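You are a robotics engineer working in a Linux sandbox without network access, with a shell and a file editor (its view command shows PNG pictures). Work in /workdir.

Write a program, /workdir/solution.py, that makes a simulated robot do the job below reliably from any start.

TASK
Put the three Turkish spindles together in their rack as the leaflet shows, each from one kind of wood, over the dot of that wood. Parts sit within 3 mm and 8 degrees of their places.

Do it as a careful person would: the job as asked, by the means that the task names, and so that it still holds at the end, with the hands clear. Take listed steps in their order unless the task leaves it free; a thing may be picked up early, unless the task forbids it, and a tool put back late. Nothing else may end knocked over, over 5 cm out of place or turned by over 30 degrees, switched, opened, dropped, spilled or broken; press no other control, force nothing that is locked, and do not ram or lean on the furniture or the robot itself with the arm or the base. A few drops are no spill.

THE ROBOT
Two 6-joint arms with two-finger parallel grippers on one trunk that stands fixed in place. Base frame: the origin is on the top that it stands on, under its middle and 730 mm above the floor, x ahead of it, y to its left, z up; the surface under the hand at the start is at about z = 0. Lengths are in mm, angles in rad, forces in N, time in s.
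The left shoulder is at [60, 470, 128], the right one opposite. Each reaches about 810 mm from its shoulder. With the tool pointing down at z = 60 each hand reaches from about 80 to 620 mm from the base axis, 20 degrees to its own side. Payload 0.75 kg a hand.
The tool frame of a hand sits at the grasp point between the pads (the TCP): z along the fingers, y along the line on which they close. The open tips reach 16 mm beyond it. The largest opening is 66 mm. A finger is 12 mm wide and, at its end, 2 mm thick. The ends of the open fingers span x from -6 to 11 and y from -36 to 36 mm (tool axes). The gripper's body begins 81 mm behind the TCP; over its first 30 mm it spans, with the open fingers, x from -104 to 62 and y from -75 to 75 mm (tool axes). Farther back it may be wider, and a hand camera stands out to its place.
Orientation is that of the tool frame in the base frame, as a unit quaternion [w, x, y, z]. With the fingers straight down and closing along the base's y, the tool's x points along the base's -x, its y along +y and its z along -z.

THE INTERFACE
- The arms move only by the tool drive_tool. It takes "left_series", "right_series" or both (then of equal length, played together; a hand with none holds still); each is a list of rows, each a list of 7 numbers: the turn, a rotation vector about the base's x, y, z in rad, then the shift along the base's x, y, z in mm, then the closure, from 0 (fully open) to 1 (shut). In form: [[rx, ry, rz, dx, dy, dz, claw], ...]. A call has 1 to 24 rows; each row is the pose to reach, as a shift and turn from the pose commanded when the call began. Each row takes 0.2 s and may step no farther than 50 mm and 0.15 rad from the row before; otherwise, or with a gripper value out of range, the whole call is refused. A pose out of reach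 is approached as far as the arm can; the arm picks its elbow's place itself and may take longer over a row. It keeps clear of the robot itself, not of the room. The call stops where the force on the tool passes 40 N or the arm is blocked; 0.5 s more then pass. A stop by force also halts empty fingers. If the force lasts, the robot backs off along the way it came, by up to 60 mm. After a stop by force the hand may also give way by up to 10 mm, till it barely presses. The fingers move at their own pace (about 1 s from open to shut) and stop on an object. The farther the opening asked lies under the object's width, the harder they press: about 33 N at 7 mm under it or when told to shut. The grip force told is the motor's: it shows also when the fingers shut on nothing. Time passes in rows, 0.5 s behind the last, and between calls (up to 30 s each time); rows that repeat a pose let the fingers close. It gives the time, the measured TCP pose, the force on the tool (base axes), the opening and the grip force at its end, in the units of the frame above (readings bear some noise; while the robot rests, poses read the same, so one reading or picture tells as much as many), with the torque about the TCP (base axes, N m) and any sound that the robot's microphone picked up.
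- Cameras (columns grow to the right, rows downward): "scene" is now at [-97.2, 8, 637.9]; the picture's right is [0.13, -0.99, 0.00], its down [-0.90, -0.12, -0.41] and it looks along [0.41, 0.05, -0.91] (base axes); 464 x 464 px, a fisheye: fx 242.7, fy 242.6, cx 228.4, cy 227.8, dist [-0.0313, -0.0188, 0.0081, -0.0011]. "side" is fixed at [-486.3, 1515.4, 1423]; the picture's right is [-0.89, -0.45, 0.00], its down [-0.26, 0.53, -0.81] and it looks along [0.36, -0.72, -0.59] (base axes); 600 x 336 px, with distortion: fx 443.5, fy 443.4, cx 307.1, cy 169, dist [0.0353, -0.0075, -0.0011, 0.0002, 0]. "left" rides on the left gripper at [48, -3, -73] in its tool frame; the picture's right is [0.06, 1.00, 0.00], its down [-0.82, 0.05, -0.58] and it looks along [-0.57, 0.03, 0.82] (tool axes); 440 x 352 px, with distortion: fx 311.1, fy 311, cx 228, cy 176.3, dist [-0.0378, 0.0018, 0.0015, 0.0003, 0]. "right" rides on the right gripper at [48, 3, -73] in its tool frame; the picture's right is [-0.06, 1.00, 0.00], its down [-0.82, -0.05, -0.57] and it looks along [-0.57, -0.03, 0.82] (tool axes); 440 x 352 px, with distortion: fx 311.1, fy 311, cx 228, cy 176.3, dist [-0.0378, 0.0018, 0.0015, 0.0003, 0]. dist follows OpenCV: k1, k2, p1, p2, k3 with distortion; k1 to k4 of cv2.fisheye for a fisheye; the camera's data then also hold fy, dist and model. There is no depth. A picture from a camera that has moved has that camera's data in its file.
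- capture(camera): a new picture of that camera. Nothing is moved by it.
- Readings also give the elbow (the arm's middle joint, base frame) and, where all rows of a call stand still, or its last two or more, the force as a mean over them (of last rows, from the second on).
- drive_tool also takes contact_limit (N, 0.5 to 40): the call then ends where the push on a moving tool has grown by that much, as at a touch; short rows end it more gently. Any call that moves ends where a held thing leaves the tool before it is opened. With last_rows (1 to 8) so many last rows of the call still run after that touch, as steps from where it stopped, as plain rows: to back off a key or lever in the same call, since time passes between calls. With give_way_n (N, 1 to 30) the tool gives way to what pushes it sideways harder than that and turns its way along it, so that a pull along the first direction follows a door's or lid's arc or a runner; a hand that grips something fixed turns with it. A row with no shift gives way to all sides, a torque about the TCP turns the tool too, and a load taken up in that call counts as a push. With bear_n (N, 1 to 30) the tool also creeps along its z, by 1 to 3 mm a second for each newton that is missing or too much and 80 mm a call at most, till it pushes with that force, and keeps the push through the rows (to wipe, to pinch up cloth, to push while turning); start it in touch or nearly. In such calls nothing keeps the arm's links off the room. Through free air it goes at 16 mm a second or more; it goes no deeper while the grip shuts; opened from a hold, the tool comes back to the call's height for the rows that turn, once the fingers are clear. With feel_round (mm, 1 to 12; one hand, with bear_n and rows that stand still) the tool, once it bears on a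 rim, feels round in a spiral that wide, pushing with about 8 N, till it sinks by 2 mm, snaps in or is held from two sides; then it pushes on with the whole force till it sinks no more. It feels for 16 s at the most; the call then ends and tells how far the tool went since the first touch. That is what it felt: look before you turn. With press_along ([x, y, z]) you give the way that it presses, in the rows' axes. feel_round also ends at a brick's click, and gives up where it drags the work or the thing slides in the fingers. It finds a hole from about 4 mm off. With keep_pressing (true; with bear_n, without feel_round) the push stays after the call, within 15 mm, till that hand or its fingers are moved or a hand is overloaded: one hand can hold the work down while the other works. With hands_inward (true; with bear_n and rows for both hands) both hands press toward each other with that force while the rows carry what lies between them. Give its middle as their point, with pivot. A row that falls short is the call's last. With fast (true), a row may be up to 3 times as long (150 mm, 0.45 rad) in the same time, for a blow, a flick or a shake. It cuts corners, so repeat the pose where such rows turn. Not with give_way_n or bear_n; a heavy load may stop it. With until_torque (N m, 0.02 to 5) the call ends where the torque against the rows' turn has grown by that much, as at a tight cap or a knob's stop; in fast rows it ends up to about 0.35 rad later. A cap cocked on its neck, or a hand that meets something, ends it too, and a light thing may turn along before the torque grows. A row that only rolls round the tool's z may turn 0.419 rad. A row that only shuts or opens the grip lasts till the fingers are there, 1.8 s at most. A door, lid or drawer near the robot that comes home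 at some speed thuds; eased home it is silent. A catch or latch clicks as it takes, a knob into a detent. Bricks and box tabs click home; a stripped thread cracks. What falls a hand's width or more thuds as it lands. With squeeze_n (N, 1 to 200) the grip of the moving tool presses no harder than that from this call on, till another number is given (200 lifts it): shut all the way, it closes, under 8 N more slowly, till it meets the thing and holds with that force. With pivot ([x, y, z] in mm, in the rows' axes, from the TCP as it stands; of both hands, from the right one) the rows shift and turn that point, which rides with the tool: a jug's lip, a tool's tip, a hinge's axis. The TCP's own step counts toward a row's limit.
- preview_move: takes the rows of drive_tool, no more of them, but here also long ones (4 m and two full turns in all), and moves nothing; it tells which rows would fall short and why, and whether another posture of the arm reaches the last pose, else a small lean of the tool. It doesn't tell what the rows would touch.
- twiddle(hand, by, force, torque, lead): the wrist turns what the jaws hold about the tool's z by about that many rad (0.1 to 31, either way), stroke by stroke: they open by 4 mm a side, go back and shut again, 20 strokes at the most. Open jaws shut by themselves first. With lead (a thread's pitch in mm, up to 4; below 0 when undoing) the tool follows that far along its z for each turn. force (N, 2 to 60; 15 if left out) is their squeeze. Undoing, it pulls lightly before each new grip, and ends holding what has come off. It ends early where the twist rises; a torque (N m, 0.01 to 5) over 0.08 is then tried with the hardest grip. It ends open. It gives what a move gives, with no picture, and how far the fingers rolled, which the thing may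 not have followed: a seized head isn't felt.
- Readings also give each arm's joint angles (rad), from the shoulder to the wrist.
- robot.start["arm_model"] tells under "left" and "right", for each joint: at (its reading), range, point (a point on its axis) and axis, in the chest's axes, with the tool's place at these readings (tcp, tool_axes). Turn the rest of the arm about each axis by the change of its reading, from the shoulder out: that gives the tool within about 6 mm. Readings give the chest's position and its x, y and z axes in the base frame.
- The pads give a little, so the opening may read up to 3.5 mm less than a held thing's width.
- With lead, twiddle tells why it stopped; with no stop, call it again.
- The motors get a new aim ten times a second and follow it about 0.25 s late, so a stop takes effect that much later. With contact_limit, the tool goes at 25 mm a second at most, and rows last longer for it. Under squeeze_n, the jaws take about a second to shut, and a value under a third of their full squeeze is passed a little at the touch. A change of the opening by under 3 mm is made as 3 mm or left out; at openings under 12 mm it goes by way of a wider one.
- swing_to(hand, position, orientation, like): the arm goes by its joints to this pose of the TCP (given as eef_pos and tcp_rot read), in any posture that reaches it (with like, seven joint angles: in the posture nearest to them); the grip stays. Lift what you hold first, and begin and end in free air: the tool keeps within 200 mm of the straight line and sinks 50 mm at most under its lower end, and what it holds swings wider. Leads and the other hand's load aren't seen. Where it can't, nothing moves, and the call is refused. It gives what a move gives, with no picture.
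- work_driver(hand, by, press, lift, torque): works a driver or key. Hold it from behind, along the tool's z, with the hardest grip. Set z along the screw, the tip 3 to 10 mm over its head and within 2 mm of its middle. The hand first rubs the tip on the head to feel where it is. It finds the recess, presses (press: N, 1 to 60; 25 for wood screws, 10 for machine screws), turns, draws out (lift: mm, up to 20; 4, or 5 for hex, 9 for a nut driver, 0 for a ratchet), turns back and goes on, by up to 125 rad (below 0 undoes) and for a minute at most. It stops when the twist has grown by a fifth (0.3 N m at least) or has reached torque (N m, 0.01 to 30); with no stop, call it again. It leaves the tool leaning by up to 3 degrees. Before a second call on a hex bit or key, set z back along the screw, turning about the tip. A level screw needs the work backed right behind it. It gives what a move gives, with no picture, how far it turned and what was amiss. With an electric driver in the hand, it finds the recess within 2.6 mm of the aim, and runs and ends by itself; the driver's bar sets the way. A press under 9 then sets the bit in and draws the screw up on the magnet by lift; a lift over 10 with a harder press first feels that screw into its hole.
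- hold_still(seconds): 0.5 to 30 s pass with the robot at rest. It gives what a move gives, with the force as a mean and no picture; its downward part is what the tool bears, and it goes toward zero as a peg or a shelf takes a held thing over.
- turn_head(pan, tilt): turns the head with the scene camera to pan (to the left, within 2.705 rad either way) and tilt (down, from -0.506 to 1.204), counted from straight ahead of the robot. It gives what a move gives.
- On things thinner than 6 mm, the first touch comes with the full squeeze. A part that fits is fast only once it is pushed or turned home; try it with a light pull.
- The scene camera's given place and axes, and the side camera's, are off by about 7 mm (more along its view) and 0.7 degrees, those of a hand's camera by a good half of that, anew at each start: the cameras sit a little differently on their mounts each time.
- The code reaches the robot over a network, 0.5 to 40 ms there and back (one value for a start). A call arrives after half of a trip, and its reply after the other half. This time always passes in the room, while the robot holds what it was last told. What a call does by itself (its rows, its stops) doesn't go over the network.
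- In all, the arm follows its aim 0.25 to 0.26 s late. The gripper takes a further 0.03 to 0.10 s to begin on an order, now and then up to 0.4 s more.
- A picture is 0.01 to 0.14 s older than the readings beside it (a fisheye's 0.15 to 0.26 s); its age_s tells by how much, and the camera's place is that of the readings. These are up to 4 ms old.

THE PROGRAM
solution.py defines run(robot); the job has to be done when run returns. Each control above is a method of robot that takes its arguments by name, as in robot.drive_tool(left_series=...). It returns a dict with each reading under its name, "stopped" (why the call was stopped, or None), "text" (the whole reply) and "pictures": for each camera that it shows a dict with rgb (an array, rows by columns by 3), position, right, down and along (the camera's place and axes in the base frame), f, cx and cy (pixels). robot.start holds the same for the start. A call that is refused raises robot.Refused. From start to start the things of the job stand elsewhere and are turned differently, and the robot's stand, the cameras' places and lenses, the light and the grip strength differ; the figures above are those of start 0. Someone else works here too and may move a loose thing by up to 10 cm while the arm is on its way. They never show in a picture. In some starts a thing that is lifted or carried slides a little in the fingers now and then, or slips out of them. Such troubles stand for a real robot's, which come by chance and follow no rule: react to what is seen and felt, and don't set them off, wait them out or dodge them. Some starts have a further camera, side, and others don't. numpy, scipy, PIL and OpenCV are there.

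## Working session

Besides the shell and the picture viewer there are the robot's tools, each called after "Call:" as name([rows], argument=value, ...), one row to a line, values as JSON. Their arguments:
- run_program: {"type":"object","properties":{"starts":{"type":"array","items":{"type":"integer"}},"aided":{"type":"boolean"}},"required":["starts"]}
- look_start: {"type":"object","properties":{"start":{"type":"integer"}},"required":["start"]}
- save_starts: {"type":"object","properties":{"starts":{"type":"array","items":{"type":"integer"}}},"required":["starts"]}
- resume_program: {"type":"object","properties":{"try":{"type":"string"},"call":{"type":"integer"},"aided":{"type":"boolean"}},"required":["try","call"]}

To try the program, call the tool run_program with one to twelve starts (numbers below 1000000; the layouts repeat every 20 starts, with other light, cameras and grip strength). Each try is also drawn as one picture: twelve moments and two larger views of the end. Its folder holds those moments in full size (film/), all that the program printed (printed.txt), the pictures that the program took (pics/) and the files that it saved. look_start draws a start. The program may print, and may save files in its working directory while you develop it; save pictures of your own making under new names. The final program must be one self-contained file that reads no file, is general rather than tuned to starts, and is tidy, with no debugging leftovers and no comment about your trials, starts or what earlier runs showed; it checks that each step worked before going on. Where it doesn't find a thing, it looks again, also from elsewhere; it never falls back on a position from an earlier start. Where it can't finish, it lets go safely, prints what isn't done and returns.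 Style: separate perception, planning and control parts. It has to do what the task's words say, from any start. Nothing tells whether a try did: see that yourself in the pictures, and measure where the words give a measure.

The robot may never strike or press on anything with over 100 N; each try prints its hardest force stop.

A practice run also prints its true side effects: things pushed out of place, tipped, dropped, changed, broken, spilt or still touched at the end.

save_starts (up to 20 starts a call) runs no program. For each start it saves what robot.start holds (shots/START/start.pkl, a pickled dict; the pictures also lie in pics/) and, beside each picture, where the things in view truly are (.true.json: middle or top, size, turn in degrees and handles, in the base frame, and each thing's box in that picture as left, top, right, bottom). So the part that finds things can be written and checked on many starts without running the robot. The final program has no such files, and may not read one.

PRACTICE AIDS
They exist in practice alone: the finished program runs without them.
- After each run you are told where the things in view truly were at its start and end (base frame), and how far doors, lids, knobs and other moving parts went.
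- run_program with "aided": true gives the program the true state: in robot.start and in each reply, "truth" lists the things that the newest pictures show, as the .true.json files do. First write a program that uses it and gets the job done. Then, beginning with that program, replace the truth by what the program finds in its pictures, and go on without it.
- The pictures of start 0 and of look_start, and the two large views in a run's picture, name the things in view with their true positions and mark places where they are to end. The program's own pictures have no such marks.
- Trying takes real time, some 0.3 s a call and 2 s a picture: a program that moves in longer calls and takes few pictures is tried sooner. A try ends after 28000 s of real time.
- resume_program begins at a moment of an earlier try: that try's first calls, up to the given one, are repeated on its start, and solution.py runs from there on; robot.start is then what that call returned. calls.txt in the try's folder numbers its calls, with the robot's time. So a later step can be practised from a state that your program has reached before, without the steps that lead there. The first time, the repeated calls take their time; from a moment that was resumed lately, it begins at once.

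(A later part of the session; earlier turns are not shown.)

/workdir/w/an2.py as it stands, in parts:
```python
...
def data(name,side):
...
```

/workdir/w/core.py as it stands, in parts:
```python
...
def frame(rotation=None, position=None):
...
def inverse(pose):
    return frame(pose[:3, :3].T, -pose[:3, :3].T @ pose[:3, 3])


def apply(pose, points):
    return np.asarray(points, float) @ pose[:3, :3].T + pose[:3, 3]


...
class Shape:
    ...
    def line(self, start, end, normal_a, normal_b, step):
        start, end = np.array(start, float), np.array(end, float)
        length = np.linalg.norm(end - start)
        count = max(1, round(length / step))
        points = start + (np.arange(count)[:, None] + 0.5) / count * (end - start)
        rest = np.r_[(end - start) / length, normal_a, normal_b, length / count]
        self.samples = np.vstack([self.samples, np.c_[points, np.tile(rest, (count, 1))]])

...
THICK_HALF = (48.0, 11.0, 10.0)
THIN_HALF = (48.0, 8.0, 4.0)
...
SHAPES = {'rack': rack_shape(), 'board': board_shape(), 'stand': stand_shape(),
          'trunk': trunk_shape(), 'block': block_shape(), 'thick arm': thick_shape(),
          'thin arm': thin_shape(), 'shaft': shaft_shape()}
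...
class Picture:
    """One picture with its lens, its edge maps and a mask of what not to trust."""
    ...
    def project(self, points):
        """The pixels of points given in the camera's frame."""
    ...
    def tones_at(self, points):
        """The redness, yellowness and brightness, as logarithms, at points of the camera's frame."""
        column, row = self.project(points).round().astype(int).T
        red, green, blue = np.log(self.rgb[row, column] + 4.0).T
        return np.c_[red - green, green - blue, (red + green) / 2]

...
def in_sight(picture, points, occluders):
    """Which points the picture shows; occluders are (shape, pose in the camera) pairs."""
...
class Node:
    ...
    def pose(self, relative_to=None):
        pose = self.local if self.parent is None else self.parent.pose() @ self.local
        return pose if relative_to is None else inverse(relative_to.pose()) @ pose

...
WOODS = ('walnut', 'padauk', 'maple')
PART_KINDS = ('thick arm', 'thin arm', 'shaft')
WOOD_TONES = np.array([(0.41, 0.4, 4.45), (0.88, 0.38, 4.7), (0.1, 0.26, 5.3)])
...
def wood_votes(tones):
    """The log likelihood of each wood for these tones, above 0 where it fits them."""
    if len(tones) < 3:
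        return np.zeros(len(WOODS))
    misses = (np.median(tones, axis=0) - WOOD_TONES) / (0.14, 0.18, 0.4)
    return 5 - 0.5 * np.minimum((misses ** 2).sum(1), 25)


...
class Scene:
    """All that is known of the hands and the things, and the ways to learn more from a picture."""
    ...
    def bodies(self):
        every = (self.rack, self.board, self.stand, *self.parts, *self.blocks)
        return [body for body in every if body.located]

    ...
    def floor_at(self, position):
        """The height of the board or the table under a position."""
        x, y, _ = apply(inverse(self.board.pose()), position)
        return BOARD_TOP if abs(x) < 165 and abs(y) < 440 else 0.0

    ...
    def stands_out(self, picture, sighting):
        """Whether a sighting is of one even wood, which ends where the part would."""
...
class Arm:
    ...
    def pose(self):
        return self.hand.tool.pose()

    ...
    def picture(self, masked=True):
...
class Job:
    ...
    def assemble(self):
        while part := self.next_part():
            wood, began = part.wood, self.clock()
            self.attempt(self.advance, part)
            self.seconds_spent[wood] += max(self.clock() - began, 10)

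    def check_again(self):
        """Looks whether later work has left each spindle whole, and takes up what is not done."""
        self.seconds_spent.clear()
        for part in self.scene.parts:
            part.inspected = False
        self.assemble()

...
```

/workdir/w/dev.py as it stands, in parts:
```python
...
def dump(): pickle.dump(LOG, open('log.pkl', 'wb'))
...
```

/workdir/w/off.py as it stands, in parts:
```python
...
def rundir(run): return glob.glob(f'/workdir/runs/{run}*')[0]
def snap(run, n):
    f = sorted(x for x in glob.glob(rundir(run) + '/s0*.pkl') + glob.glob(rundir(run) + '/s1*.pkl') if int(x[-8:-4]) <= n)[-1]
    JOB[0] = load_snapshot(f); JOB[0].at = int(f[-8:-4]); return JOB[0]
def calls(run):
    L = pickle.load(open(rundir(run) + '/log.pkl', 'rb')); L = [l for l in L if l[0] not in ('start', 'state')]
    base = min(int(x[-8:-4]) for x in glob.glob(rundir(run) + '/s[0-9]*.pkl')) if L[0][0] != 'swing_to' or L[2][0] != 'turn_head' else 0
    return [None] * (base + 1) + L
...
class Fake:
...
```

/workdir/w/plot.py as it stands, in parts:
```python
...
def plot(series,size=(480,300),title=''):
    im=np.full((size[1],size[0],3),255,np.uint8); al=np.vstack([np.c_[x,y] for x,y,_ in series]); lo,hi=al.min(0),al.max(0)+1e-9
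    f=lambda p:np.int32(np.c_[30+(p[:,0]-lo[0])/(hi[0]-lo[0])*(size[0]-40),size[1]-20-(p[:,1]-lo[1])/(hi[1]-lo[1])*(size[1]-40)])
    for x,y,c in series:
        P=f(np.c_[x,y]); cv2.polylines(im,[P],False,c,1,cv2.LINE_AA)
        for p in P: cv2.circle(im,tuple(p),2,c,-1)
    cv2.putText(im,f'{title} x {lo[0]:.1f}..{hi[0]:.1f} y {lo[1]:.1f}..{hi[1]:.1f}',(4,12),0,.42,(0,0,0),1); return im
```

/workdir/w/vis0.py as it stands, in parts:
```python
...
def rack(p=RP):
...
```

View /tmp/m.png

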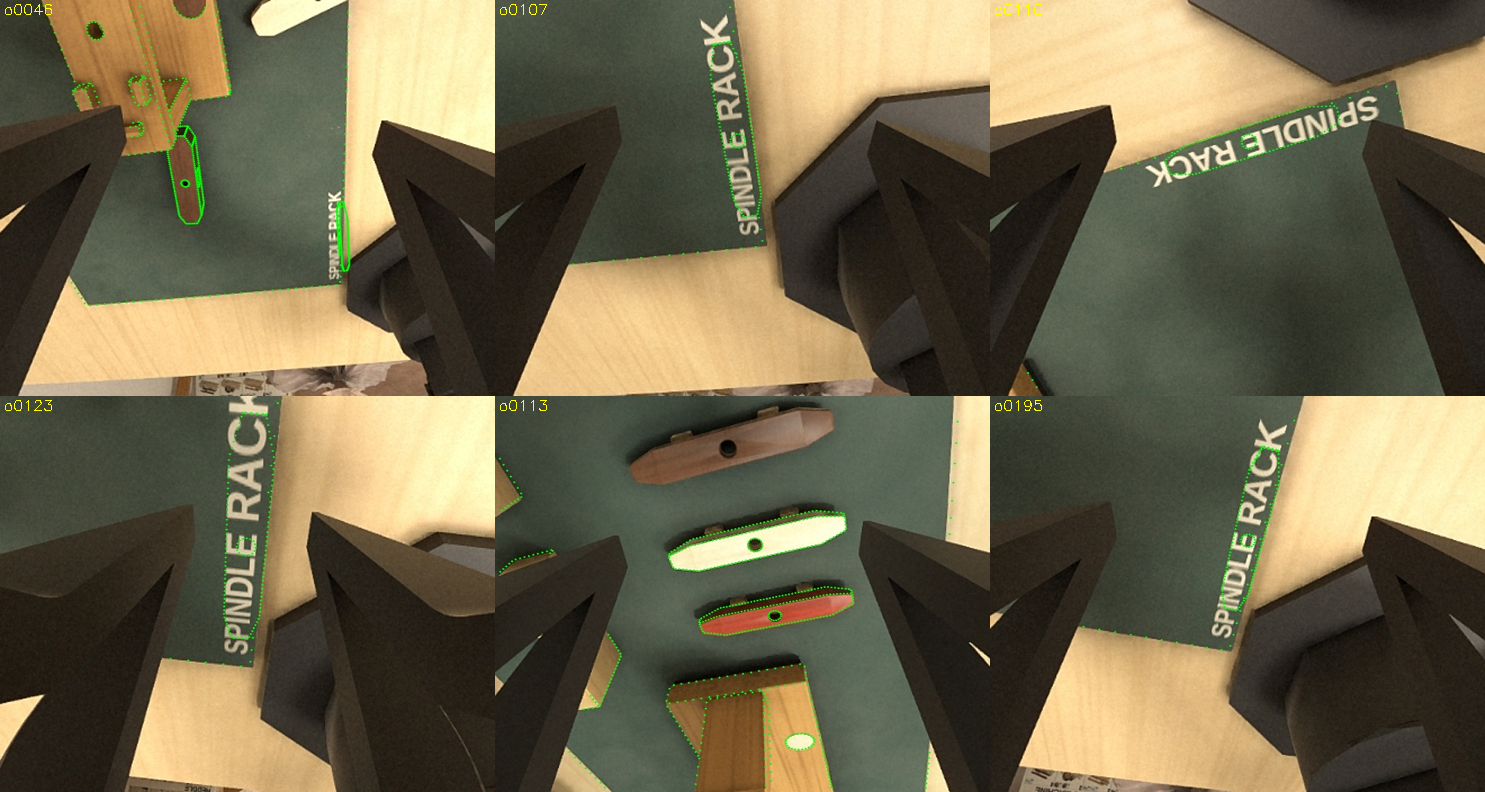

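```bash
cd /workdir && ls runs/016_start117/film | head -20; ls shots/17/pics shots/18/pics; python - <<'EOF'
from PIL import Image
import glob
fs=[f for n in (17,18,14) for f in sorted(glob.glob(f'/workdir/shots/{n}/pics/*.png')) if 'scene' in f or 'side' in f]
print(fs)
ims=[Image.open(f).convert('RGB') for f in fs]
W=sum(i.width for i in ims[:3]); 
out=Image.new('RGB',(1650,940))
x=y=0
for i in ims:
    if x+i.width>1650: x=0;y+=470
    out.paste(i,(x,y)); x+=i.width
out.save('/tmp/m.png')
EOF
```

```text
00_0s.png
01_32s.png
02_87s.png
03_127s.png
04_177s.png
05_259s.png
06_399s.png
07_546s.png
08_674s.png
09_790s.png
10_974s.png
11_1132s.png
shots/17/pics:
000_left.json
000_left.png
000_left.true.json
000_right.json
000_right.png
000_right.true.json
000_scene.json
000_scene.png
000_scene.true.json
000_side.json
000_side.png
000_side.true.json

shots/18/pics:
000_left.json
000_left.png
000_left.true.json
000_right.json
000_right.png
000_right.true.json
000_scene.json
000_scene.png
000_scene.true.json
000_side.json
000_side.png
000_side.true.json
['/workdir/shots/17/pics/000_scene.png', '/workdir/shots/17/pics/000_side.png', '/workdir/shots/18/pics/000_scene.png', '/workdir/shots/18/pics/000_side.png', '/workdir/shots/14/pics/000_scene.png', '/workdir/shots/14/pics/000_side.png']
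```

View /tmp/m.png

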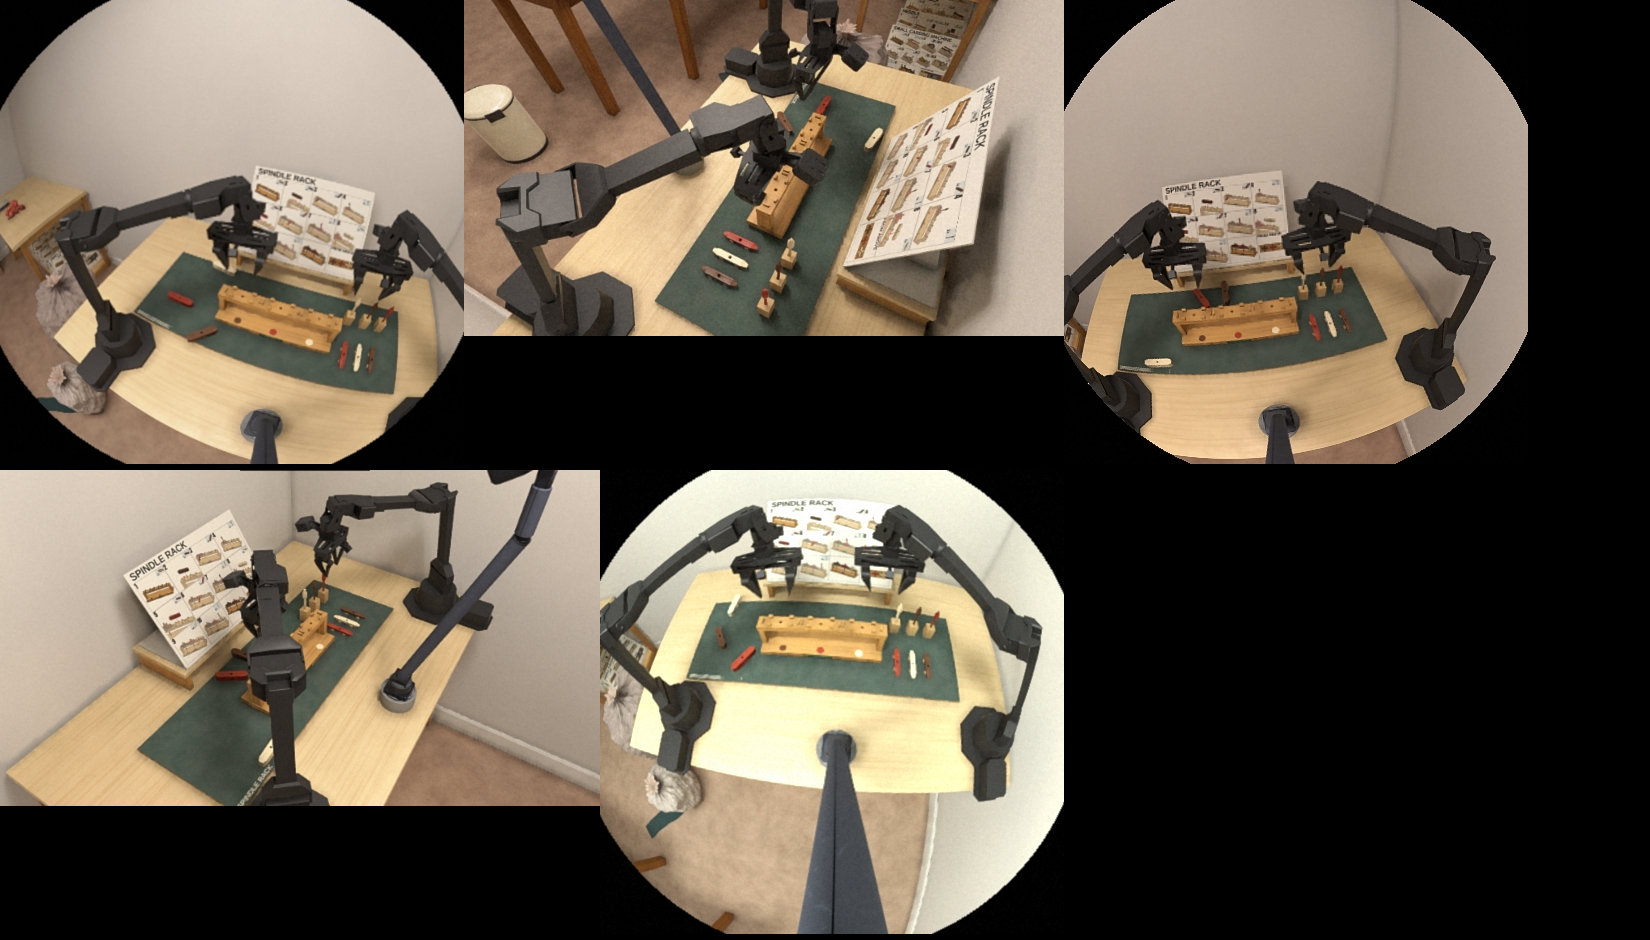

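View /workdir/runs/016_start117/film.png

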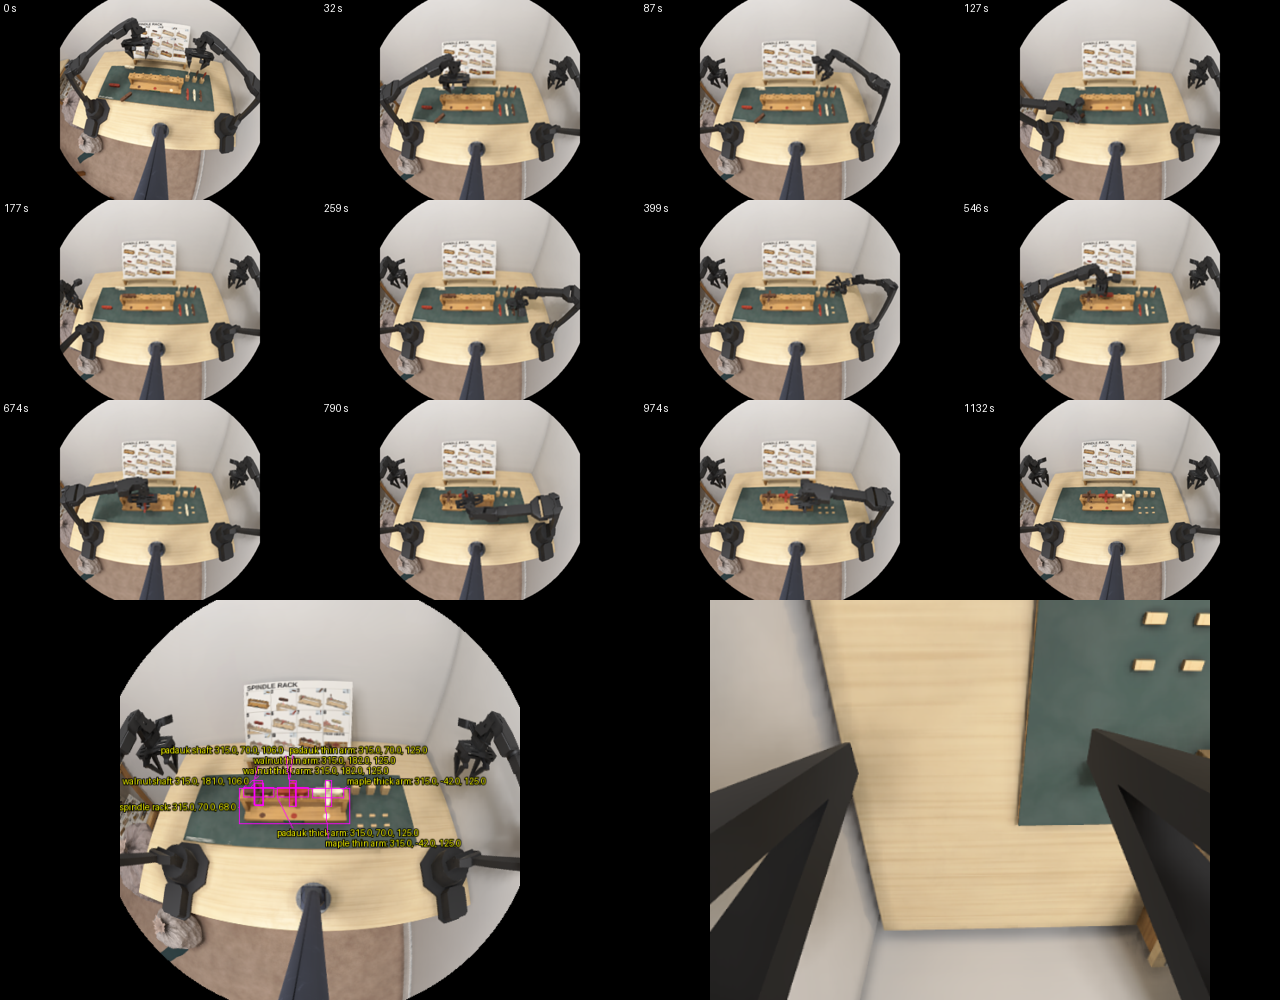

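```bash
cd /workdir/w && cat > harvest.py <<'EOF'
"""harvest.py RUN_start... : replays runs and stores part fits with their pictures"""
from off import *
import copy
_obs=Scene.observe; _search=Scene.search
def occ(sc,picture,but): return [(b.kind,b.pose(picture.camera)) for b in sc.bodies() if b not in (but,sc.board)]
def record(sc,picture,kind,fit,how,but,state):
    job=JOB[0]; i=job.robot.i; data=job.robot.C[i][2]
    world=picture.camera.pose()@fit.pose
    for t in data.get('truth') or []: TR[t['name']]=t
    off=apply(sc.rack.pose(),(0,0,58.5))-TR['spindle rack']['centre'] if 'spindle rack' in TR else 0
    cands=[(np.linalg.norm(world[:3,3]-off-t['centre']),n) for n,t in TR.items() if n.endswith(kind)]
    d,name=min(cands,default=(999,''))
    OUT.append(dict(run=RUN,call=i,kind=kind,how=how,state=state,pose=fit.pose,support=fit.support,amount=fit.amount,score=fit.score,dist=d,name=name,cam=picture.camera.pose(),occ=occ(sc,picture,but),floor=sc.floor_at(world[:3,3])))
    if i not in PICS: PICS[i]=(next(iter(data['pictures'].values())),np.packbits(picture.mask))
def obs(self,picture,body,*a,**k):
    fit=_obs(self,picture,body,*a,**k)
    if fit and body in self.parts: record(self,picture,body.kind,fit,'observe',body,'world' if body.parent is self.world else 'rack' if body.parent is self.rack else 'block' if body.parent in self.blocks else 'hand')
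    return fit
def search(self,picture,kind,*a):
    found=_search(self,picture,kind,*a)
    if kind in PART_KINDS:
        for s in found:
            if s.fit.support>0.6: record(self,picture,kind,s.fit,'search',None,self.stands_out(picture,s))
    return found
Scene.observe=obs; Scene.search=search
for RUN in sys.argv[1:]:
    OUT=[];PICS={};TR={}
    C=calls(RUN); first=min(int(x[-8:-4]) for x in glob.glob(rundir(RUN)+'/s[0-9]*.pkl'))
    for c in C[1:first+1]:
        for t in (c[2] or {}).get('truth') or []: TR[t['name']]=t
    job=snap(RUN,first); job.robot=Fake(C,job.at,min(len(C),900))
    for a in job.arms.values(): a.robot=job.robot
    out=sys.stdout; sys.stdout=open('/dev/null','w')
    try: job.assemble(); job.check_again()
    except Stop: pass
    sys.stdout=out; print(RUN,job.robot.i,len(C),len(OUT),flush=True)
    pickle.dump((OUT,PICS),open(f'/workdir/w/data/{RUN}.pkl','wb'))
EOF
mkdir -p data; export OMP_NUM_THREADS=1 OPENBLAS_NUM_THREADS=1
(python harvest.py 016_start120 016_start101 016_start102 016_start110 016_start105 016_start113 > /tmp/h1.txt 2>&1 &) ; (python harvest.py 016_start114 016_start115 016_start116 016_start117 016_start118 016_start119 > /tmp/h2.txt 2>&1 &)
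cat > /tmp/t.py <<'EOF'
import sys; sys.path.insert(0,'/workdir/w')
from off import *
ims=[]
for run in ('016_start117','016_start113','016_start115'):
    C=calls(run); d=C[4][2]['pictures']['scene']; rk=[t for t in C[4][2]['truth'] if t['name']=='spindle rack'][0]['centre']
    cam=frame(np.c_[d['right'],d['down'],d['along']],d['position']); pic=Picture(d,None)
    xs=np.arange(800,-200,-2.0); ys=np.arange(800,-800,-2.0)
    P=np.stack([*np.meshgrid(xs,ys+rk[1],indexing='ij'),np.zeros((len(xs),len(ys)))],-1)
    uv=pic.project(apply(inverse(cam),P.reshape(-1,3))).reshape(len(xs),len(ys),2).astype(np.float32)
    im=cv2.remap(d['rgb'][...,::-1],uv,None,cv2.INTER_LINEAR).copy()
    for y in (650,600,440,-440,-600,-650): cv2.line(im,(int((800-y)/2),0),(int((800-y)/2),500),(0,0,255),1)
    for x in (700,650,500,170): cv2.line(im,(0,int((800-x)/2)),(800,int((800-x)/2)),(255,0,0),1)
    ims.append(im)
cv2.imwrite('/tmp/m.png',np.vstack([np.hstack(ims[:2]),np.hstack([ims[2],ims[2]*0])]))
EOF
python /tmp/t.py
```

```text
Traceback (most recent call last):
  File "/tmp/t.py", line 5, in <module>
    C=calls(run); d=C[4][2]['pictures']['scene']; rk=[t for t in C[4][2]['truth'] if t['name']=='spindle rack'][0]['centre']
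                                                     ~~~~~~~~~~~~~~~~~~~~~~~~~~~~~~~~~~~~~~~~~~~~~~~~~~~~~~~~~~^^^
IndexError: list index out of range
```

View /tmp/m.png

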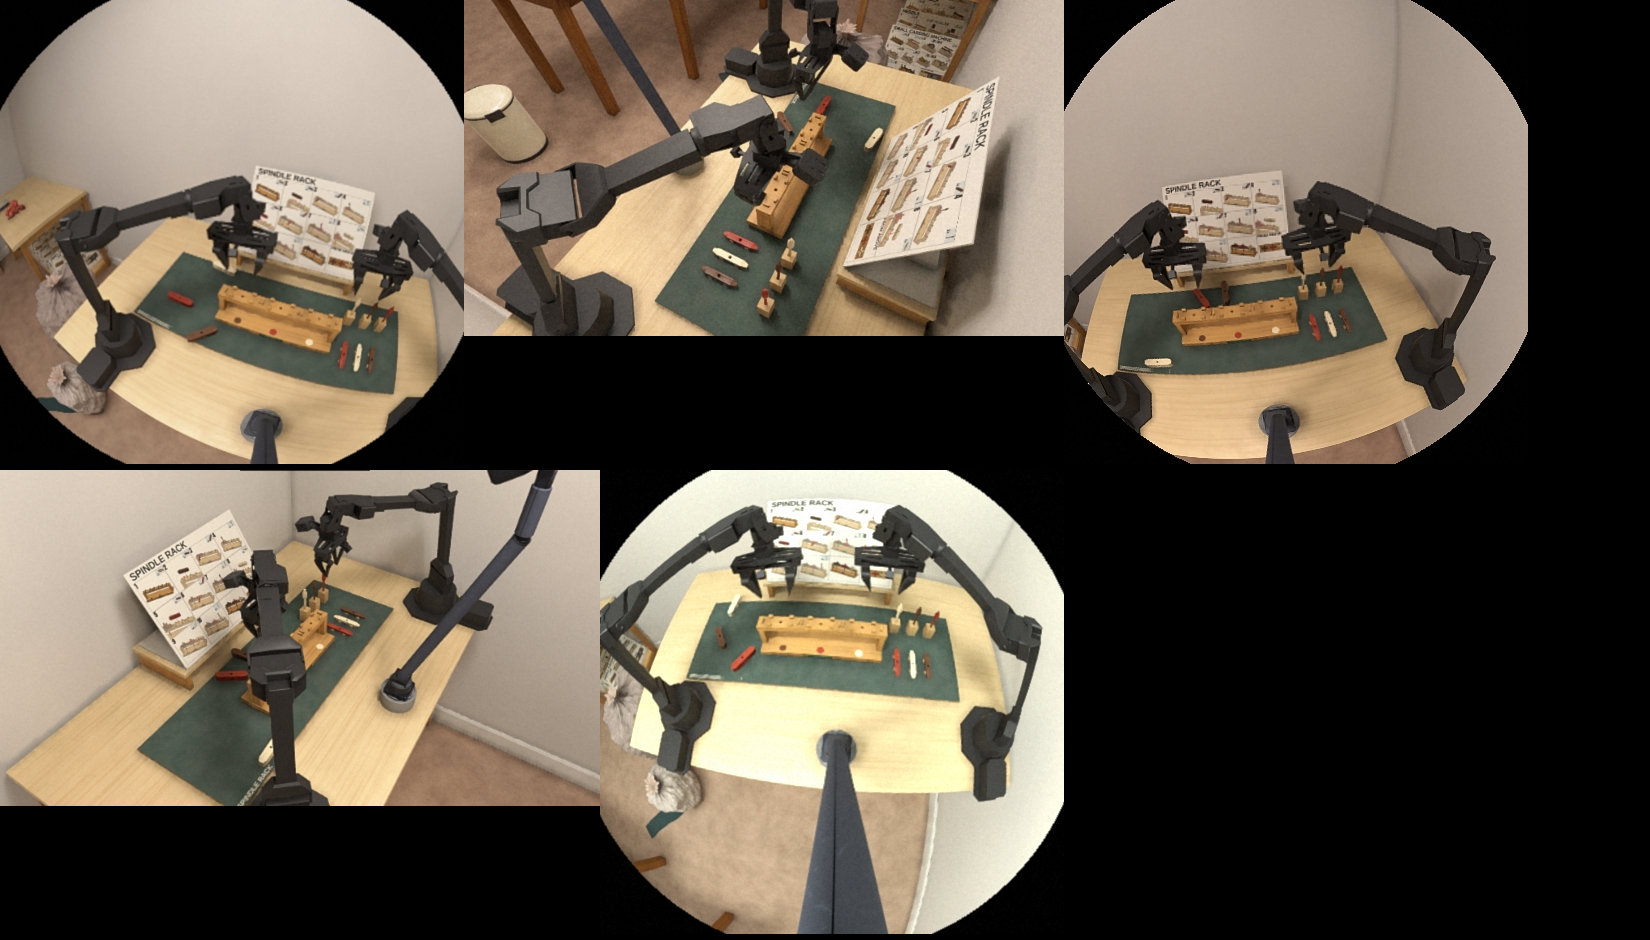

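```bash
cd /workdir/w && sed -i "s/for run in ('016_start117','016_start113','016_start115'):/for run,yc in (('016_start117',70),('016_start113',-80),('016_start115',20)):/; s/rk=\[t for t.*$/rk=(315,yc)/" /tmp/t.py && python /tmp/t.py && echo ok
```

```text
ok
```

View /tmp/m.png

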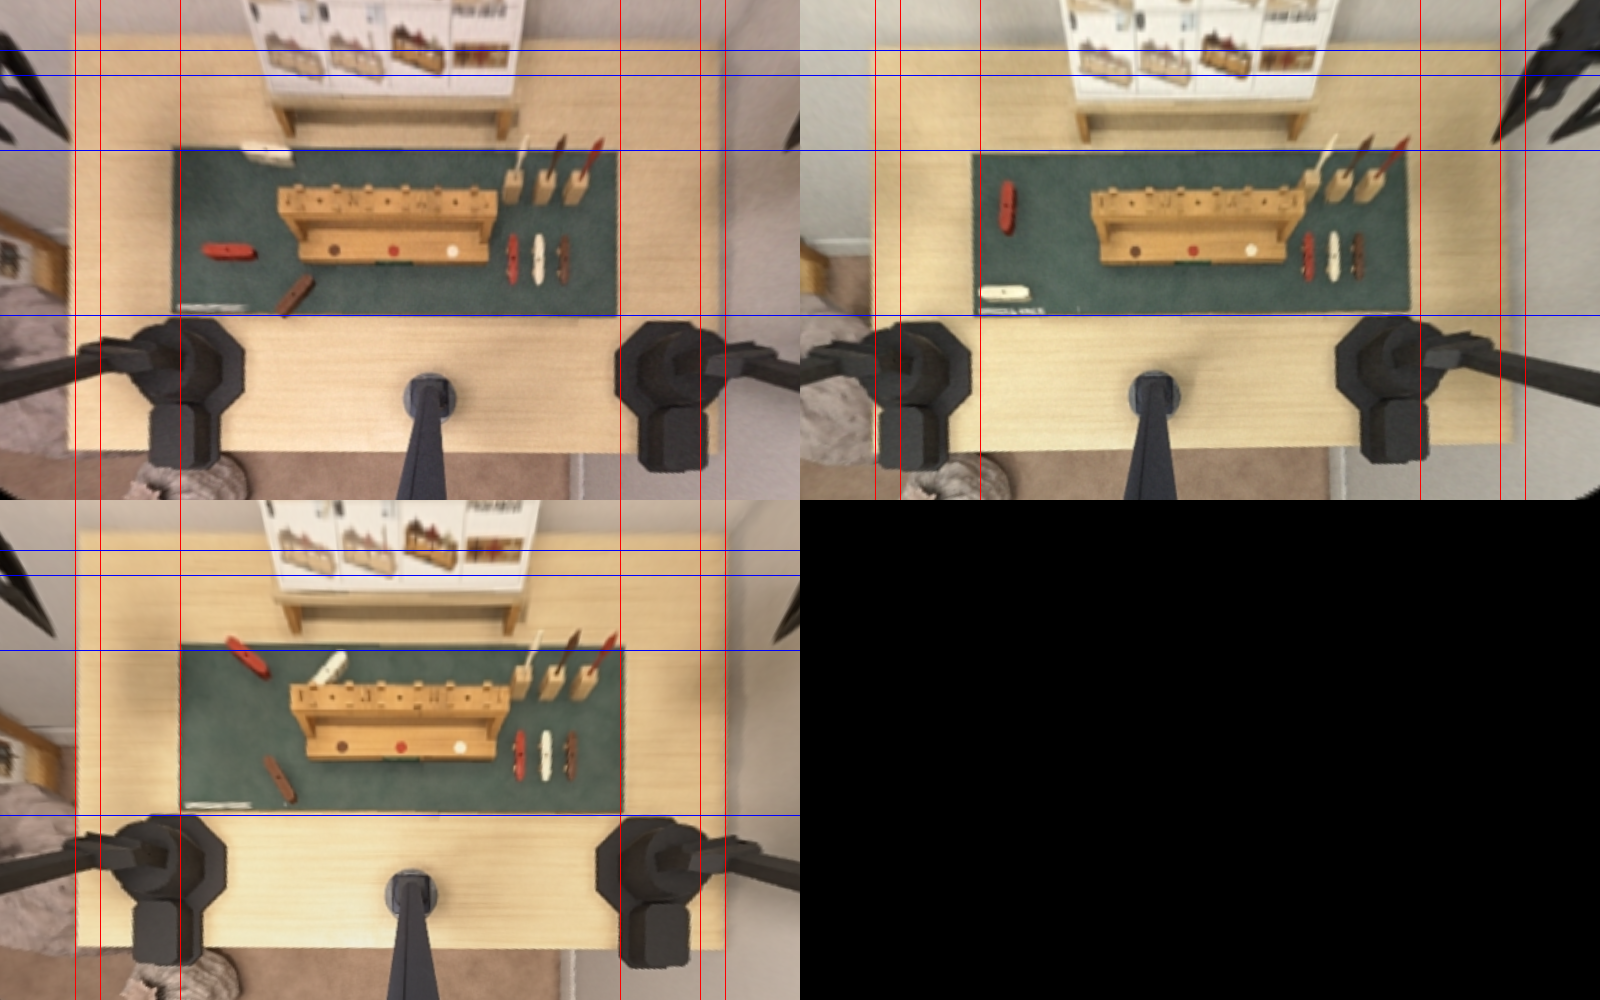

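```bash
cd /workdir/w && sleep 560; cat /tmp/h1.txt /tmp/h2.txt
```

```text
016_start120 900 2172 224
016_start101 750 752 236
016_start102 694 696 217
016_start110 738 740 235
016_start114 709 711 203
016_start115 704 706 200
016_start116 711 713 232
016_start117 784 786 227
016_start118 836 838 247
```

```bash
cd /workdir/w && sleep 100; cat /tmp/h1.txt /tmp/h2.txt | wc -l; cat > feat.py <<'EOF'
from off import *
def body_points(kind):
    if kind=='shaft': return np.array([(x,y,z) for z,r in [(z,1.2) for z in range(-10,26,4)]+[(z,4) for z in range(33,49,2)] for x,y in ((r,0),(-r,0),(0,r),(0,-r))],float)
    _,w,h=THICK_HALF if kind=='thick arm' else THIN_HALF
    return np.array([(k*x,a*w,b*h) for k in (1,-1) for x in np.arange(16,35,2.0) for a in (-.6,0,.6) for b in (-.5,.5)])
BP={k:body_points(k) for k in PART_KINDS}
def load():
    rows=[]
    for f in sorted(glob.glob('/workdir/w/data/016*.pkl')):
        OUT,PICS=pickle.load(open(f,'rb')); cache={}
        for o in OUT:
            if o['call'] not in cache:
                d,m=PICS[o['call']]; p=Picture(d,None); p.mask=np.unpackbits(m)[:p.mask.size].reshape(p.mask.shape); cache={o['call']:p}
            p=cache[o['call']]; occ=[(SHAPES[k],P) for k,P in o['occ']]
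            for key,pts in (('tones',BP[o['kind']]),('core',SHAPES[o['kind']].core)):
                pts=apply(o['pose'],pts); o[key]=p.tones_at(pts[in_sight(p,pts,occ)])
            o['low']=apply(o['cam']@o['pose'],SHAPES[o['kind']].corners)[:,2].min()-o['floor']
            del o['occ']; rows.append(o)
    return rows
if __name__=='__main__': pickle.dump(load(),open('/workdir/w/data/rows.pk','wb'))
EOF
python feat.py; cat > /tmp/t.py <<'EOF'
import sys; sys.path.insert(0,'/workdir/w')
from off import *
R=pickle.load(open('/workdir/w/data/rows.pk','rb'))
true=[o for o in R if o['dist']<10]; false=[o for o in R if o['dist']>=25]
print(len(R),len(true),len(false))
for w in WOODS:
  for kind in PART_KINDS:
    T=np.array([np.median(o['core'],0) for o in true if o['name']==w+' '+kind and len(o['core'])>=3])
    V=np.array([wood_votes(o['core']) for o in true if o['name']==w+' '+kind and len(o['core'])>=3]); k=WOODS.index(w)
    margin=V[:,k]-np.delete(V,k,1).max(1)
    print(w,kind,len(T),'lo',np.percentile(T,1,axis=0),'med',np.median(T,0),'hi',np.percentile(T,99,axis=0),'margin',np.percentile(margin,[0,1,5]))
def frac(o):
    t=o['tones']
    if len(t)<12: return np.nan
    med=np.median(t,0); return (np.linalg.norm((t-med)[:,:2]/(0.2,0.25),axis=1)<1).mean()
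def frac2(o):
    t=o['tones']
    if len(t)<12: return np.nan
    return max(((((t-w)/(0.14,0.18,0.6))**2).sum(1)<9).mean() for w in WOOD_TONES)
for f in (frac,frac2):
  for kind in PART_KINDS:
    for how in ('search','observe'):
        a=np.array([f(o) for o in true if o['kind']==kind and o['how']==how]); a=a[~np.isnan(a)]
        b=np.array([f(o) for o in false if o['kind']==kind and o['how']==how and (o['state'] or how=='observe')]); b=b[~np.isnan(b)]
        print(f.__name__,kind,how,'true',len(a),np.percentile(a,[0,1,5,20]) if len(a) else '','false',len(b),np.sort(b)[::-1][:10])
EOF
python /tmp/t.py
```

```text
11
2485 2203 282
walnut thick arm 228 lo [0.24 0.16 4.01] med [0.35 0.28 4.48] hi [0.46 0.5  4.92] margin [-1.35 -1.1   0.56]
walnut thin arm 283 lo [0.23 0.14 3.9 ] med [0.31 0.24 4.62] hi [0.41 0.38 5.09] margin [-2.43 -1.65 -1.02]
walnut shaft 171 lo [0.34 0.36 3.73] med [0.41 0.45 4.12] hi [0.5  0.55 4.52] margin [3.75 3.92 4.3 ]
padauk thick arm 212 lo [0.51 0.13 4.11] med [0.81 0.27 4.69] hi [0.93 0.47 5.2 ] margin [-3.45 -2.21  0.88]
padauk thin arm 262 lo [0.57 0.11 3.61] med [0.75 0.23 4.73] hi [0.86 0.34 5.11] margin [-1.3  -1.07  0.15]
padauk shaft 185 lo [0.73 0.34 4.11] med [0.95 0.44 4.41] hi [1.05 0.56 4.69] margin [1.43 1.49 4.11]
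maple thick arm 279 lo [0.   0.02 4.65] med [0.1  0.22 5.29] hi [0.2  0.38 5.56] margin [-0.03  0.55  1.35]
maple thin arm 250 lo [-0.    0.01  4.96] med [0.08 0.21 5.4 ] hi [0.15 0.32 5.56] margin [-0.93  2.42  2.95]
maple shaft 161 lo [0.09 0.23 4.42] med [0.16 0.33 5.09] hi [0.23 0.43 5.38] margin [-1.24 -0.94 -0.48]
frac thick arm search true 54 [0.83 0.86 0.9  0.97] false 2 [1.   0.93]
frac thick arm observe true 694 [0.52 0.72 0.81 0.96] false 0 []
frac thin arm search true 103 [0.75 0.79 0.82 0.95] false 16 [1.   1.   1.   1.   1.   1.   1.   1.   0.99 0.94]
frac thin arm observe true 708 [0.68 0.79 0.85 0.98] false 57 [1. 1. 1. 1. 1. 1. 1. 1. 1. 1.]
frac shaft search true 0  false 2 [1. 1.]
frac shaft observe true 517 [0.82 0.94 0.97 1.  ] false 0 []
frac2 thick arm search true 54 [0.96 0.97 0.99 1.  ] false 2 [1.   0.97]
frac2 thick arm observe true 694 [0.79 0.87 0.97 1.  ] false 0 []
frac2 thin arm search true 103 [0.79 0.86 0.93 0.99] false 16 [1. 1. 1. 1. 1. 1. 1. 1. 1. 1.]
frac2 thin arm observe true 708 [0.73 0.83 0.9  1.  ] false 57 [1. 1. 1. 1. 1. 1. 1. 1. 1. 1.]
frac2 shaft search true 0  false 2 [1. 1.]
frac2 shaft observe true 517 [0.96 0.97 1.   1.  ] false 0 []
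```

```bash
cd /workdir/w && cat /tmp/h1.txt | tail -2; python feat.py; cat > /tmp/t2.py <<'EOF'
exec(open('/tmp/t.py').read().split('for w in WOODS')[0])
exec('def frac(o):'+open('/tmp/t.py').read().split('def frac(o):')[1].split('for f in (')[0])
def bright(o):
    t=o['tones']; return np.subtract(*np.percentile(t[:,2],[90,10])) if len(t)>11 else np.nan
seen=0
for o in false:
    if o['how']=='search' and o['state'] and o['support']>0.66 or o['how']=='observe' and (seen:=seen+1)%4==0:
        print(o['run'][9:],o['call'],o['kind'],o['how'],o['state'],(o['cam']@o['pose'])[:3,3].round(),'d%.0f sup%.2f n%.0f low%.1f f%.2f f2 %.2f b%.2f'%(o['dist'],o['support'],o['amount'],o['low'],frac(o),frac2(o),bright(o)))
w=[o for o in true if o['state']=='world' and o['how']=='observe']
print('low',np.percentile([o['low'] for o in w],[0,1,5,50]))
for st in ('world','hand','rack','block'):
    print(st,'sup',np.percentile([o['support'] for o in true if o['state']==st],[0,1,5,20,50]))
print('search sup',np.percentile([o['support'] for o in true if o['how']=='search'],[0,5,20,50]), 'stands',np.mean([o['state'] for o in true if o['how']=='search']))
EOF
python /tmp/t2.py
```

```text
016_start105 844 846 268
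016_start113 764 766 211
2696 2405 291
102 46 thin arm search True [208. 176.   9.] d440 sup0.71 n60 low-3.9 f1.00 f2 1.00 b1.02
102 65 thin arm search True [ 313. -208.   15.] d64 sup0.67 n35 low2.3 f0.43 f2 0.44 b0.94
105 44 thin arm search True [452. 262.  11.] d551 sup0.69 n52 low-1.8 f1.00 f2 1.00 b0.22
105 46 thin arm search True [277. 280.  19.] d544 sup0.68 n40 low1.7 f1.00 f2 1.00 b0.79
117 44 thin arm search True [300. 395.  20.] d550 sup0.72 n57 low3.0 f0.48 f2 0.67 b0.43
118 46 thin arm search True [167. 452.  14.] d618 sup0.67 n40 low-3.5 f0.99 f2 1.00 b0.58
118 126 thin arm search True [166. 454.  14.] d620 sup0.68 n40 low-2.8 f0.94 f2 1.00 b0.66
120 46 thick arm search True [185. 372.   8.] d176 sup0.66 n67 low-12.3 f1.00 f2 1.00 b0.76
120 46 thin arm search True [180. 379.  12.] d599 sup0.69 n42 low4.1 f1.00 f2 1.00 b0.64
120 130 thin arm observe world [187. 377.   8.] d597 sup0.63 n112 low-11.7 f1.00 f2 1.00 b0.96
120 181 thin arm observe world [187. 377.   9.] d534 sup0.64 n113 low-13.4 f1.00 f2 1.00 b0.94
120 197 thin arm observe world [186. 378.   3.] d534 sup0.67 n112 low-10.6 f1.00 f2 1.00 b1.00
120 256 thin arm observe world [187. 377.   5.] d456 sup0.62 n105 low-9.2 f1.00 f2 1.00 b0.98
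120 289 thin arm observe world [187. 378.   9.] d456 sup0.66 n114 low-13.4 f1.00 f2 1.00 b0.98
120 333 thin arm observe world [187. 379.   4.] d383 sup0.60 n110 low-17.3 f1.00 f2 1.00 b0.96
120 368 thin arm observe world [187. 378.   8.] d382 sup0.63 n114 low-12.0 f1.00 f2 1.00 b0.96
120 408 thin arm observe world [186. 404.   7.] d405 sup0.66 n104 low-13.2 f1.00 f2 1.00 b0.94
120 449 thin arm observe world [189. 411.  -5.] d413 sup0.65 n102 low-23.3 f1.00 f2 1.00 b1.03
120 498 thin arm observe world [181. 399.   3.] d399 sup0.62 n110 low-16.3 f1.00 f2 1.00 b0.97
120 529 thin arm observe world [185. 400.   4.] d401 sup0.63 n92 low-10.4 f1.00 f2 1.00 b1.03
120 576 thin arm observe world [185. 399.   4.] d401 sup0.64 n113 low-9.7 f1.00 f2 1.00 b1.01
120 607 thin arm observe world [185. 398.   6.] d400 sup0.64 n122 low-7.6 f1.00 f2 1.00 b1.02
120 894 thin arm observe world [185. 399.   5.] d402 sup0.65 n111 low-8.5 f1.00 f2 1.00 b1.01
low [-3.43 -2.89 -2.24 -0.41]
world sup [0.68 0.73 0.76 0.8  0.83]
hand sup [0.6  0.67 0.71 0.76 0.8 ]
rack sup [0.57 0.61 0.67 0.73 0.78]
block sup [0.66 0.7  0.77 0.81 0.84]
search sup [0.62 0.66 0.69 0.77] stands 0.5679611650485437
```

```bash
cd /workdir/w && cat > /tmp/t3.py <<'EOF'
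exec(open('/tmp/t.py').read().split('for w in WOODS')[0])
T=np.array([np.median(o['core'],0) for o in true if len(o['core'])>=3]); y=np.array([WOODS.index(o['name'].split()[0]) for o in true if len(o['core'])>=3])
for k in range(3): print(WOODS[k],T[y==k].mean(0),T[y==k].std(0),np.corrcoef(T[y==k].T)[np.triu_indices(3,1)])
def test(M,S):
    V=5-0.5*np.minimum((((T[:,None]-M)/S)**2).sum(2),25); own=V[np.arange(len(y)),y]; V2=V.copy(); V2[np.arange(len(y)),y]=-99
    m=own-V2.max(1); print([np.percentile(m[y==k],[0,1,5,50]).round(1).tolist() for k in range(3)],'own',np.percentile(own,[0,1]))
test(WOOD_TONES,(0.14,0.18,0.4))
test(np.array([(0.36,0.32,4.4),(0.78,0.3,4.6),(0.1,0.24,5.25)]),np.array([(0.09,0.18,0.4),(0.16,0.18,0.4),(0.09,0.18,0.4)]))
test(np.array([(0.36,0.32,4.4),(0.78,0.3,4.6),(0.1,0.24,5.25)]),(0.12,0.18,0.4))
import matplotlib; matplotlib.use('Agg'); import matplotlib.pyplot as P
f,a=P.subplots(1,2,figsize=(11,4.5))
for k,c in enumerate('kry'): a[0].plot(T[y==k,0],T[y==k,2],c+'.',ms=2); a[1].plot(T[y==k,0],T[y==k,1],c+'.',ms=2)
f.savefig('/tmp/m.png',dpi=80)
EOF
python /tmp/t3.py; cat > /tmp/t4.py <<'EOF'
exec(open('/tmp/t.py').read().split('for w in WOODS')[0])
from feat import BP
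def rough(o):
    t=o['tones']
    if len(t)!=120: return np.nan
    b=t[:,2].reshape(2,10,6); return np.abs(np.diff(b,axis=1)).mean()
for how in ('search','observe'):
  for kind in PART_KINDS[:2]:
    a=np.array([rough(o) for o in true if o['kind']==kind and o['how']==how and (how=='search' or o['state']=='world')]); a=a[~np.isnan(a)]
    b=np.array([rough(o) for o in false if o['kind']==kind and o['how']==how and o['state'] and o['support']>.6]); b=b[~np.isnan(b)]
    print(kind,how,len(a),np.percentile(a,[50,90,99,100]).round(3).tolist(),'false',len(b),np.sort(b).round(3).tolist()[:14])
EOF
python /tmp/t4.py
```

```text
2696 2405 291
walnut [0.35 0.31 4.43] [0.06 0.1  0.31] [ 0.87 -0.49 -0.62]
padauk [0.82 0.31 4.6 ] [0.1  0.1  0.27] [ 0.86 -0.44 -0.51]
maple [0.1  0.23 5.24] [0.06 0.09 0.25] [ 0.93 -0.73 -0.72]
[[-2.4, -1.3, -0.7, 3.5], [-3.5, -1.1, 0.8, 4.2], [-1.2, -0.6, 1.0, 4.7]] own [-1.83  1.82]
[[-2.0, -0.6, 0.4, 3.3], [-0.5, 2.3, 5.9, 11.3], [-1.1, -0.1, 1.7, 6.2]] own [0.72 2.51]
[[-1.8, -0.7, -0.1, 3.9], [-2.3, 0.5, 3.1, 7.2], [-1.3, -0.6, 0.8, 4.5]] own [-0.82  1.96]
2696 2405 291
thick arm search 46 [0.023, 0.047, 0.061, 0.064] false 1 [0.103]
thin arm search 77 [0.026, 0.054, 0.096, 0.102] false 9 [0.016, 0.017, 0.019, 0.019, 0.029, 0.034, 0.04, 0.045, 0.049]
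thick arm observe 146 [0.022, 0.043, 0.061, 0.068] false 0 []
thin arm observe 248 [0.025, 0.043, 0.056, 0.065] false 57 [0.215, 0.216, 0.226, 0.237, 0.246, 0.248, 0.249, 0.252, 0.257, 0.258, 0.267, 0.27, 0.27, 0.274]Traceback (most recent call last):
  File "/tmp/t3.py", line 10, in <module>
    import matplotlib; matplotlib.use('Agg'); import matplotlib.pyplot as P
    ^^^^^^^^^^^^^^^^^
ModuleNotFoundError: No module named 'matplotlib'
```

```bash
cd /workdir/w && cat > /tmp/t3.py <<'EOF'
exec(open('/tmp/t.py').read().split('for w in WOODS')[0])
ok=[o for o in true if len(o['core'])>=3]
T=np.array([np.median(o['core'],0) for o in ok]); y=np.array([WOODS.index(o['name'].split()[0]) for o in ok]); run=np.array([o['run'] for o in ok])
T[:,0]-=0.6*T[:,1]
for k in range(3): print(WOODS[k],T[y==k].mean(0),T[y==k].std(0).round(3).tolist(),np.percentile(T[y==k,0],[0,100]), 'by run',np.array([T[(y==k)&(run==r),0].mean() for r in sorted(set(run)) if ((y==k)&(run==r)).any()]))
def test(M,S):
    V=5-0.5*np.minimum((((T[:,None]-M)/S)**2).sum(2),25); own=V[np.arange(len(y)),y]; V2=V.copy(); V2[np.arange(len(y)),y]=-99
    m=own-V2.max(1); print([np.percentile(m[y==k],[0,1,5,50]).round(1).tolist() for k in range(3)],'own',np.percentile(own,[0,1]))
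M=np.array([(0.17,0.31,4.4),(0.62,0.31,4.6),(-0.04,0.23,5.2)])
test(M,(0.1,0.2,0.45)); test(M,np.array([(0.07,0.2,0.45),(0.12,0.2,0.45),(0.07,0.2,0.45)]))
# dots, board, table, rack
for run in ('016_start117','016_start113','016_start120','016_start102'):
    j=snap(run,60); print(j.scene.dot_votes.round(0).tolist())
    d=calls(run)[46][2]
    if 'pictures' in d and d['pictures']:
        rgb=next(iter(d['pictures'].values()))['rgb'].reshape(-1,3)[::50]; L=np.log(rgb+4.); t=np.c_[L[:,0]-L[:,1]-0.6*(L[:,1]-L[:,2]),L[:,1]-L[:,2],(L[:,0]+L[:,1])/2].astype(np.float32)
        print(cv2.kmeans(t,5,None,(3,20,0.01),3,cv2.KMEANS_PP_CENTERS)[2].round(2).tolist().__repr__()[:0], np.round(cv2.kmeans(t,5,None,(3,20,0.01),3,cv2.KMEANS_PP_CENTERS)[2],2).ravel())
EOF
python /tmp/t3.py
```

```text
2696 2405 291
walnut [0.16 0.31 4.43] [0.031, 0.099, 0.308] [0.06 0.25] by run [0.15 0.16 0.19 0.16 0.15 0.15 0.18 0.17 0.19 0.13 0.18 0.17]
padauk [0.63 0.31 4.6 ] [0.058, 0.103, 0.274] [0.37 0.81] by run [0.63 0.62 0.66 0.64 0.63 0.62 0.65 0.63 0.65 0.6  0.65 0.6 ]
maple [-0.04  0.23  5.24] [0.022, 0.088, 0.246] [-0.13  0.02] by run [-0.05 -0.05 -0.02 -0.04 -0.06 -0.05 -0.02 -0.04 -0.02 -0.06 -0.03 -0.06]
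[[-0.1, 0.4, 1.3, 3.7], [-0.3, 4.5, 6.6, 10.9], [-0.0, 1.0, 1.8, 4.0]] own [0.18 3.21]
[[0.9, 1.9, 3.2, 5.5], [2.7, 9.7, 11.3, 12.2], [1.9, 2.7, 3.8, 6.2]] own [1.14 3.3 ]
[[25.0, -13.0, 13.0], [2.0, 15.0, -25.0], [-16.0, -30.0, 17.0]]
 [ 0.06  0.17  3.74  0.02  0.25  5.4  -0.12  0.12  4.43  0.08  0.43  4.64  0.06  0.22  4.95]
[[12.0, -11.0, 8.0], [1.0, 23.0, -37.0], [-11.0, -30.0, 18.0]]
 [-0.19  0.12  4.52 -0.04  0.23  5.36  0.02  0.16  3.58 -0.    0.47  4.95 -0.17  0.14  4.27]
[[10.0, -3.0, 3.0], [1.0, 14.0, -19.0], [-18.0, -45.0, 27.0]]
 [-0.17  0.22  4.53 -0.01  0.53  4.99  0.    0.27  3.6  -0.01  0.24  3.96 -0.06  0.3   5.45]
[[16.0, -10.0, 11.0], [1.0, 13.0, -21.0], [-13.0, -22.0, 12.0]]
 [ 0.05  0.39  4.88  0.01  0.16  3.79 -0.04  0.25  5.42 -0.19  0.12  4.7  -0.15  0.14  4.41]
```

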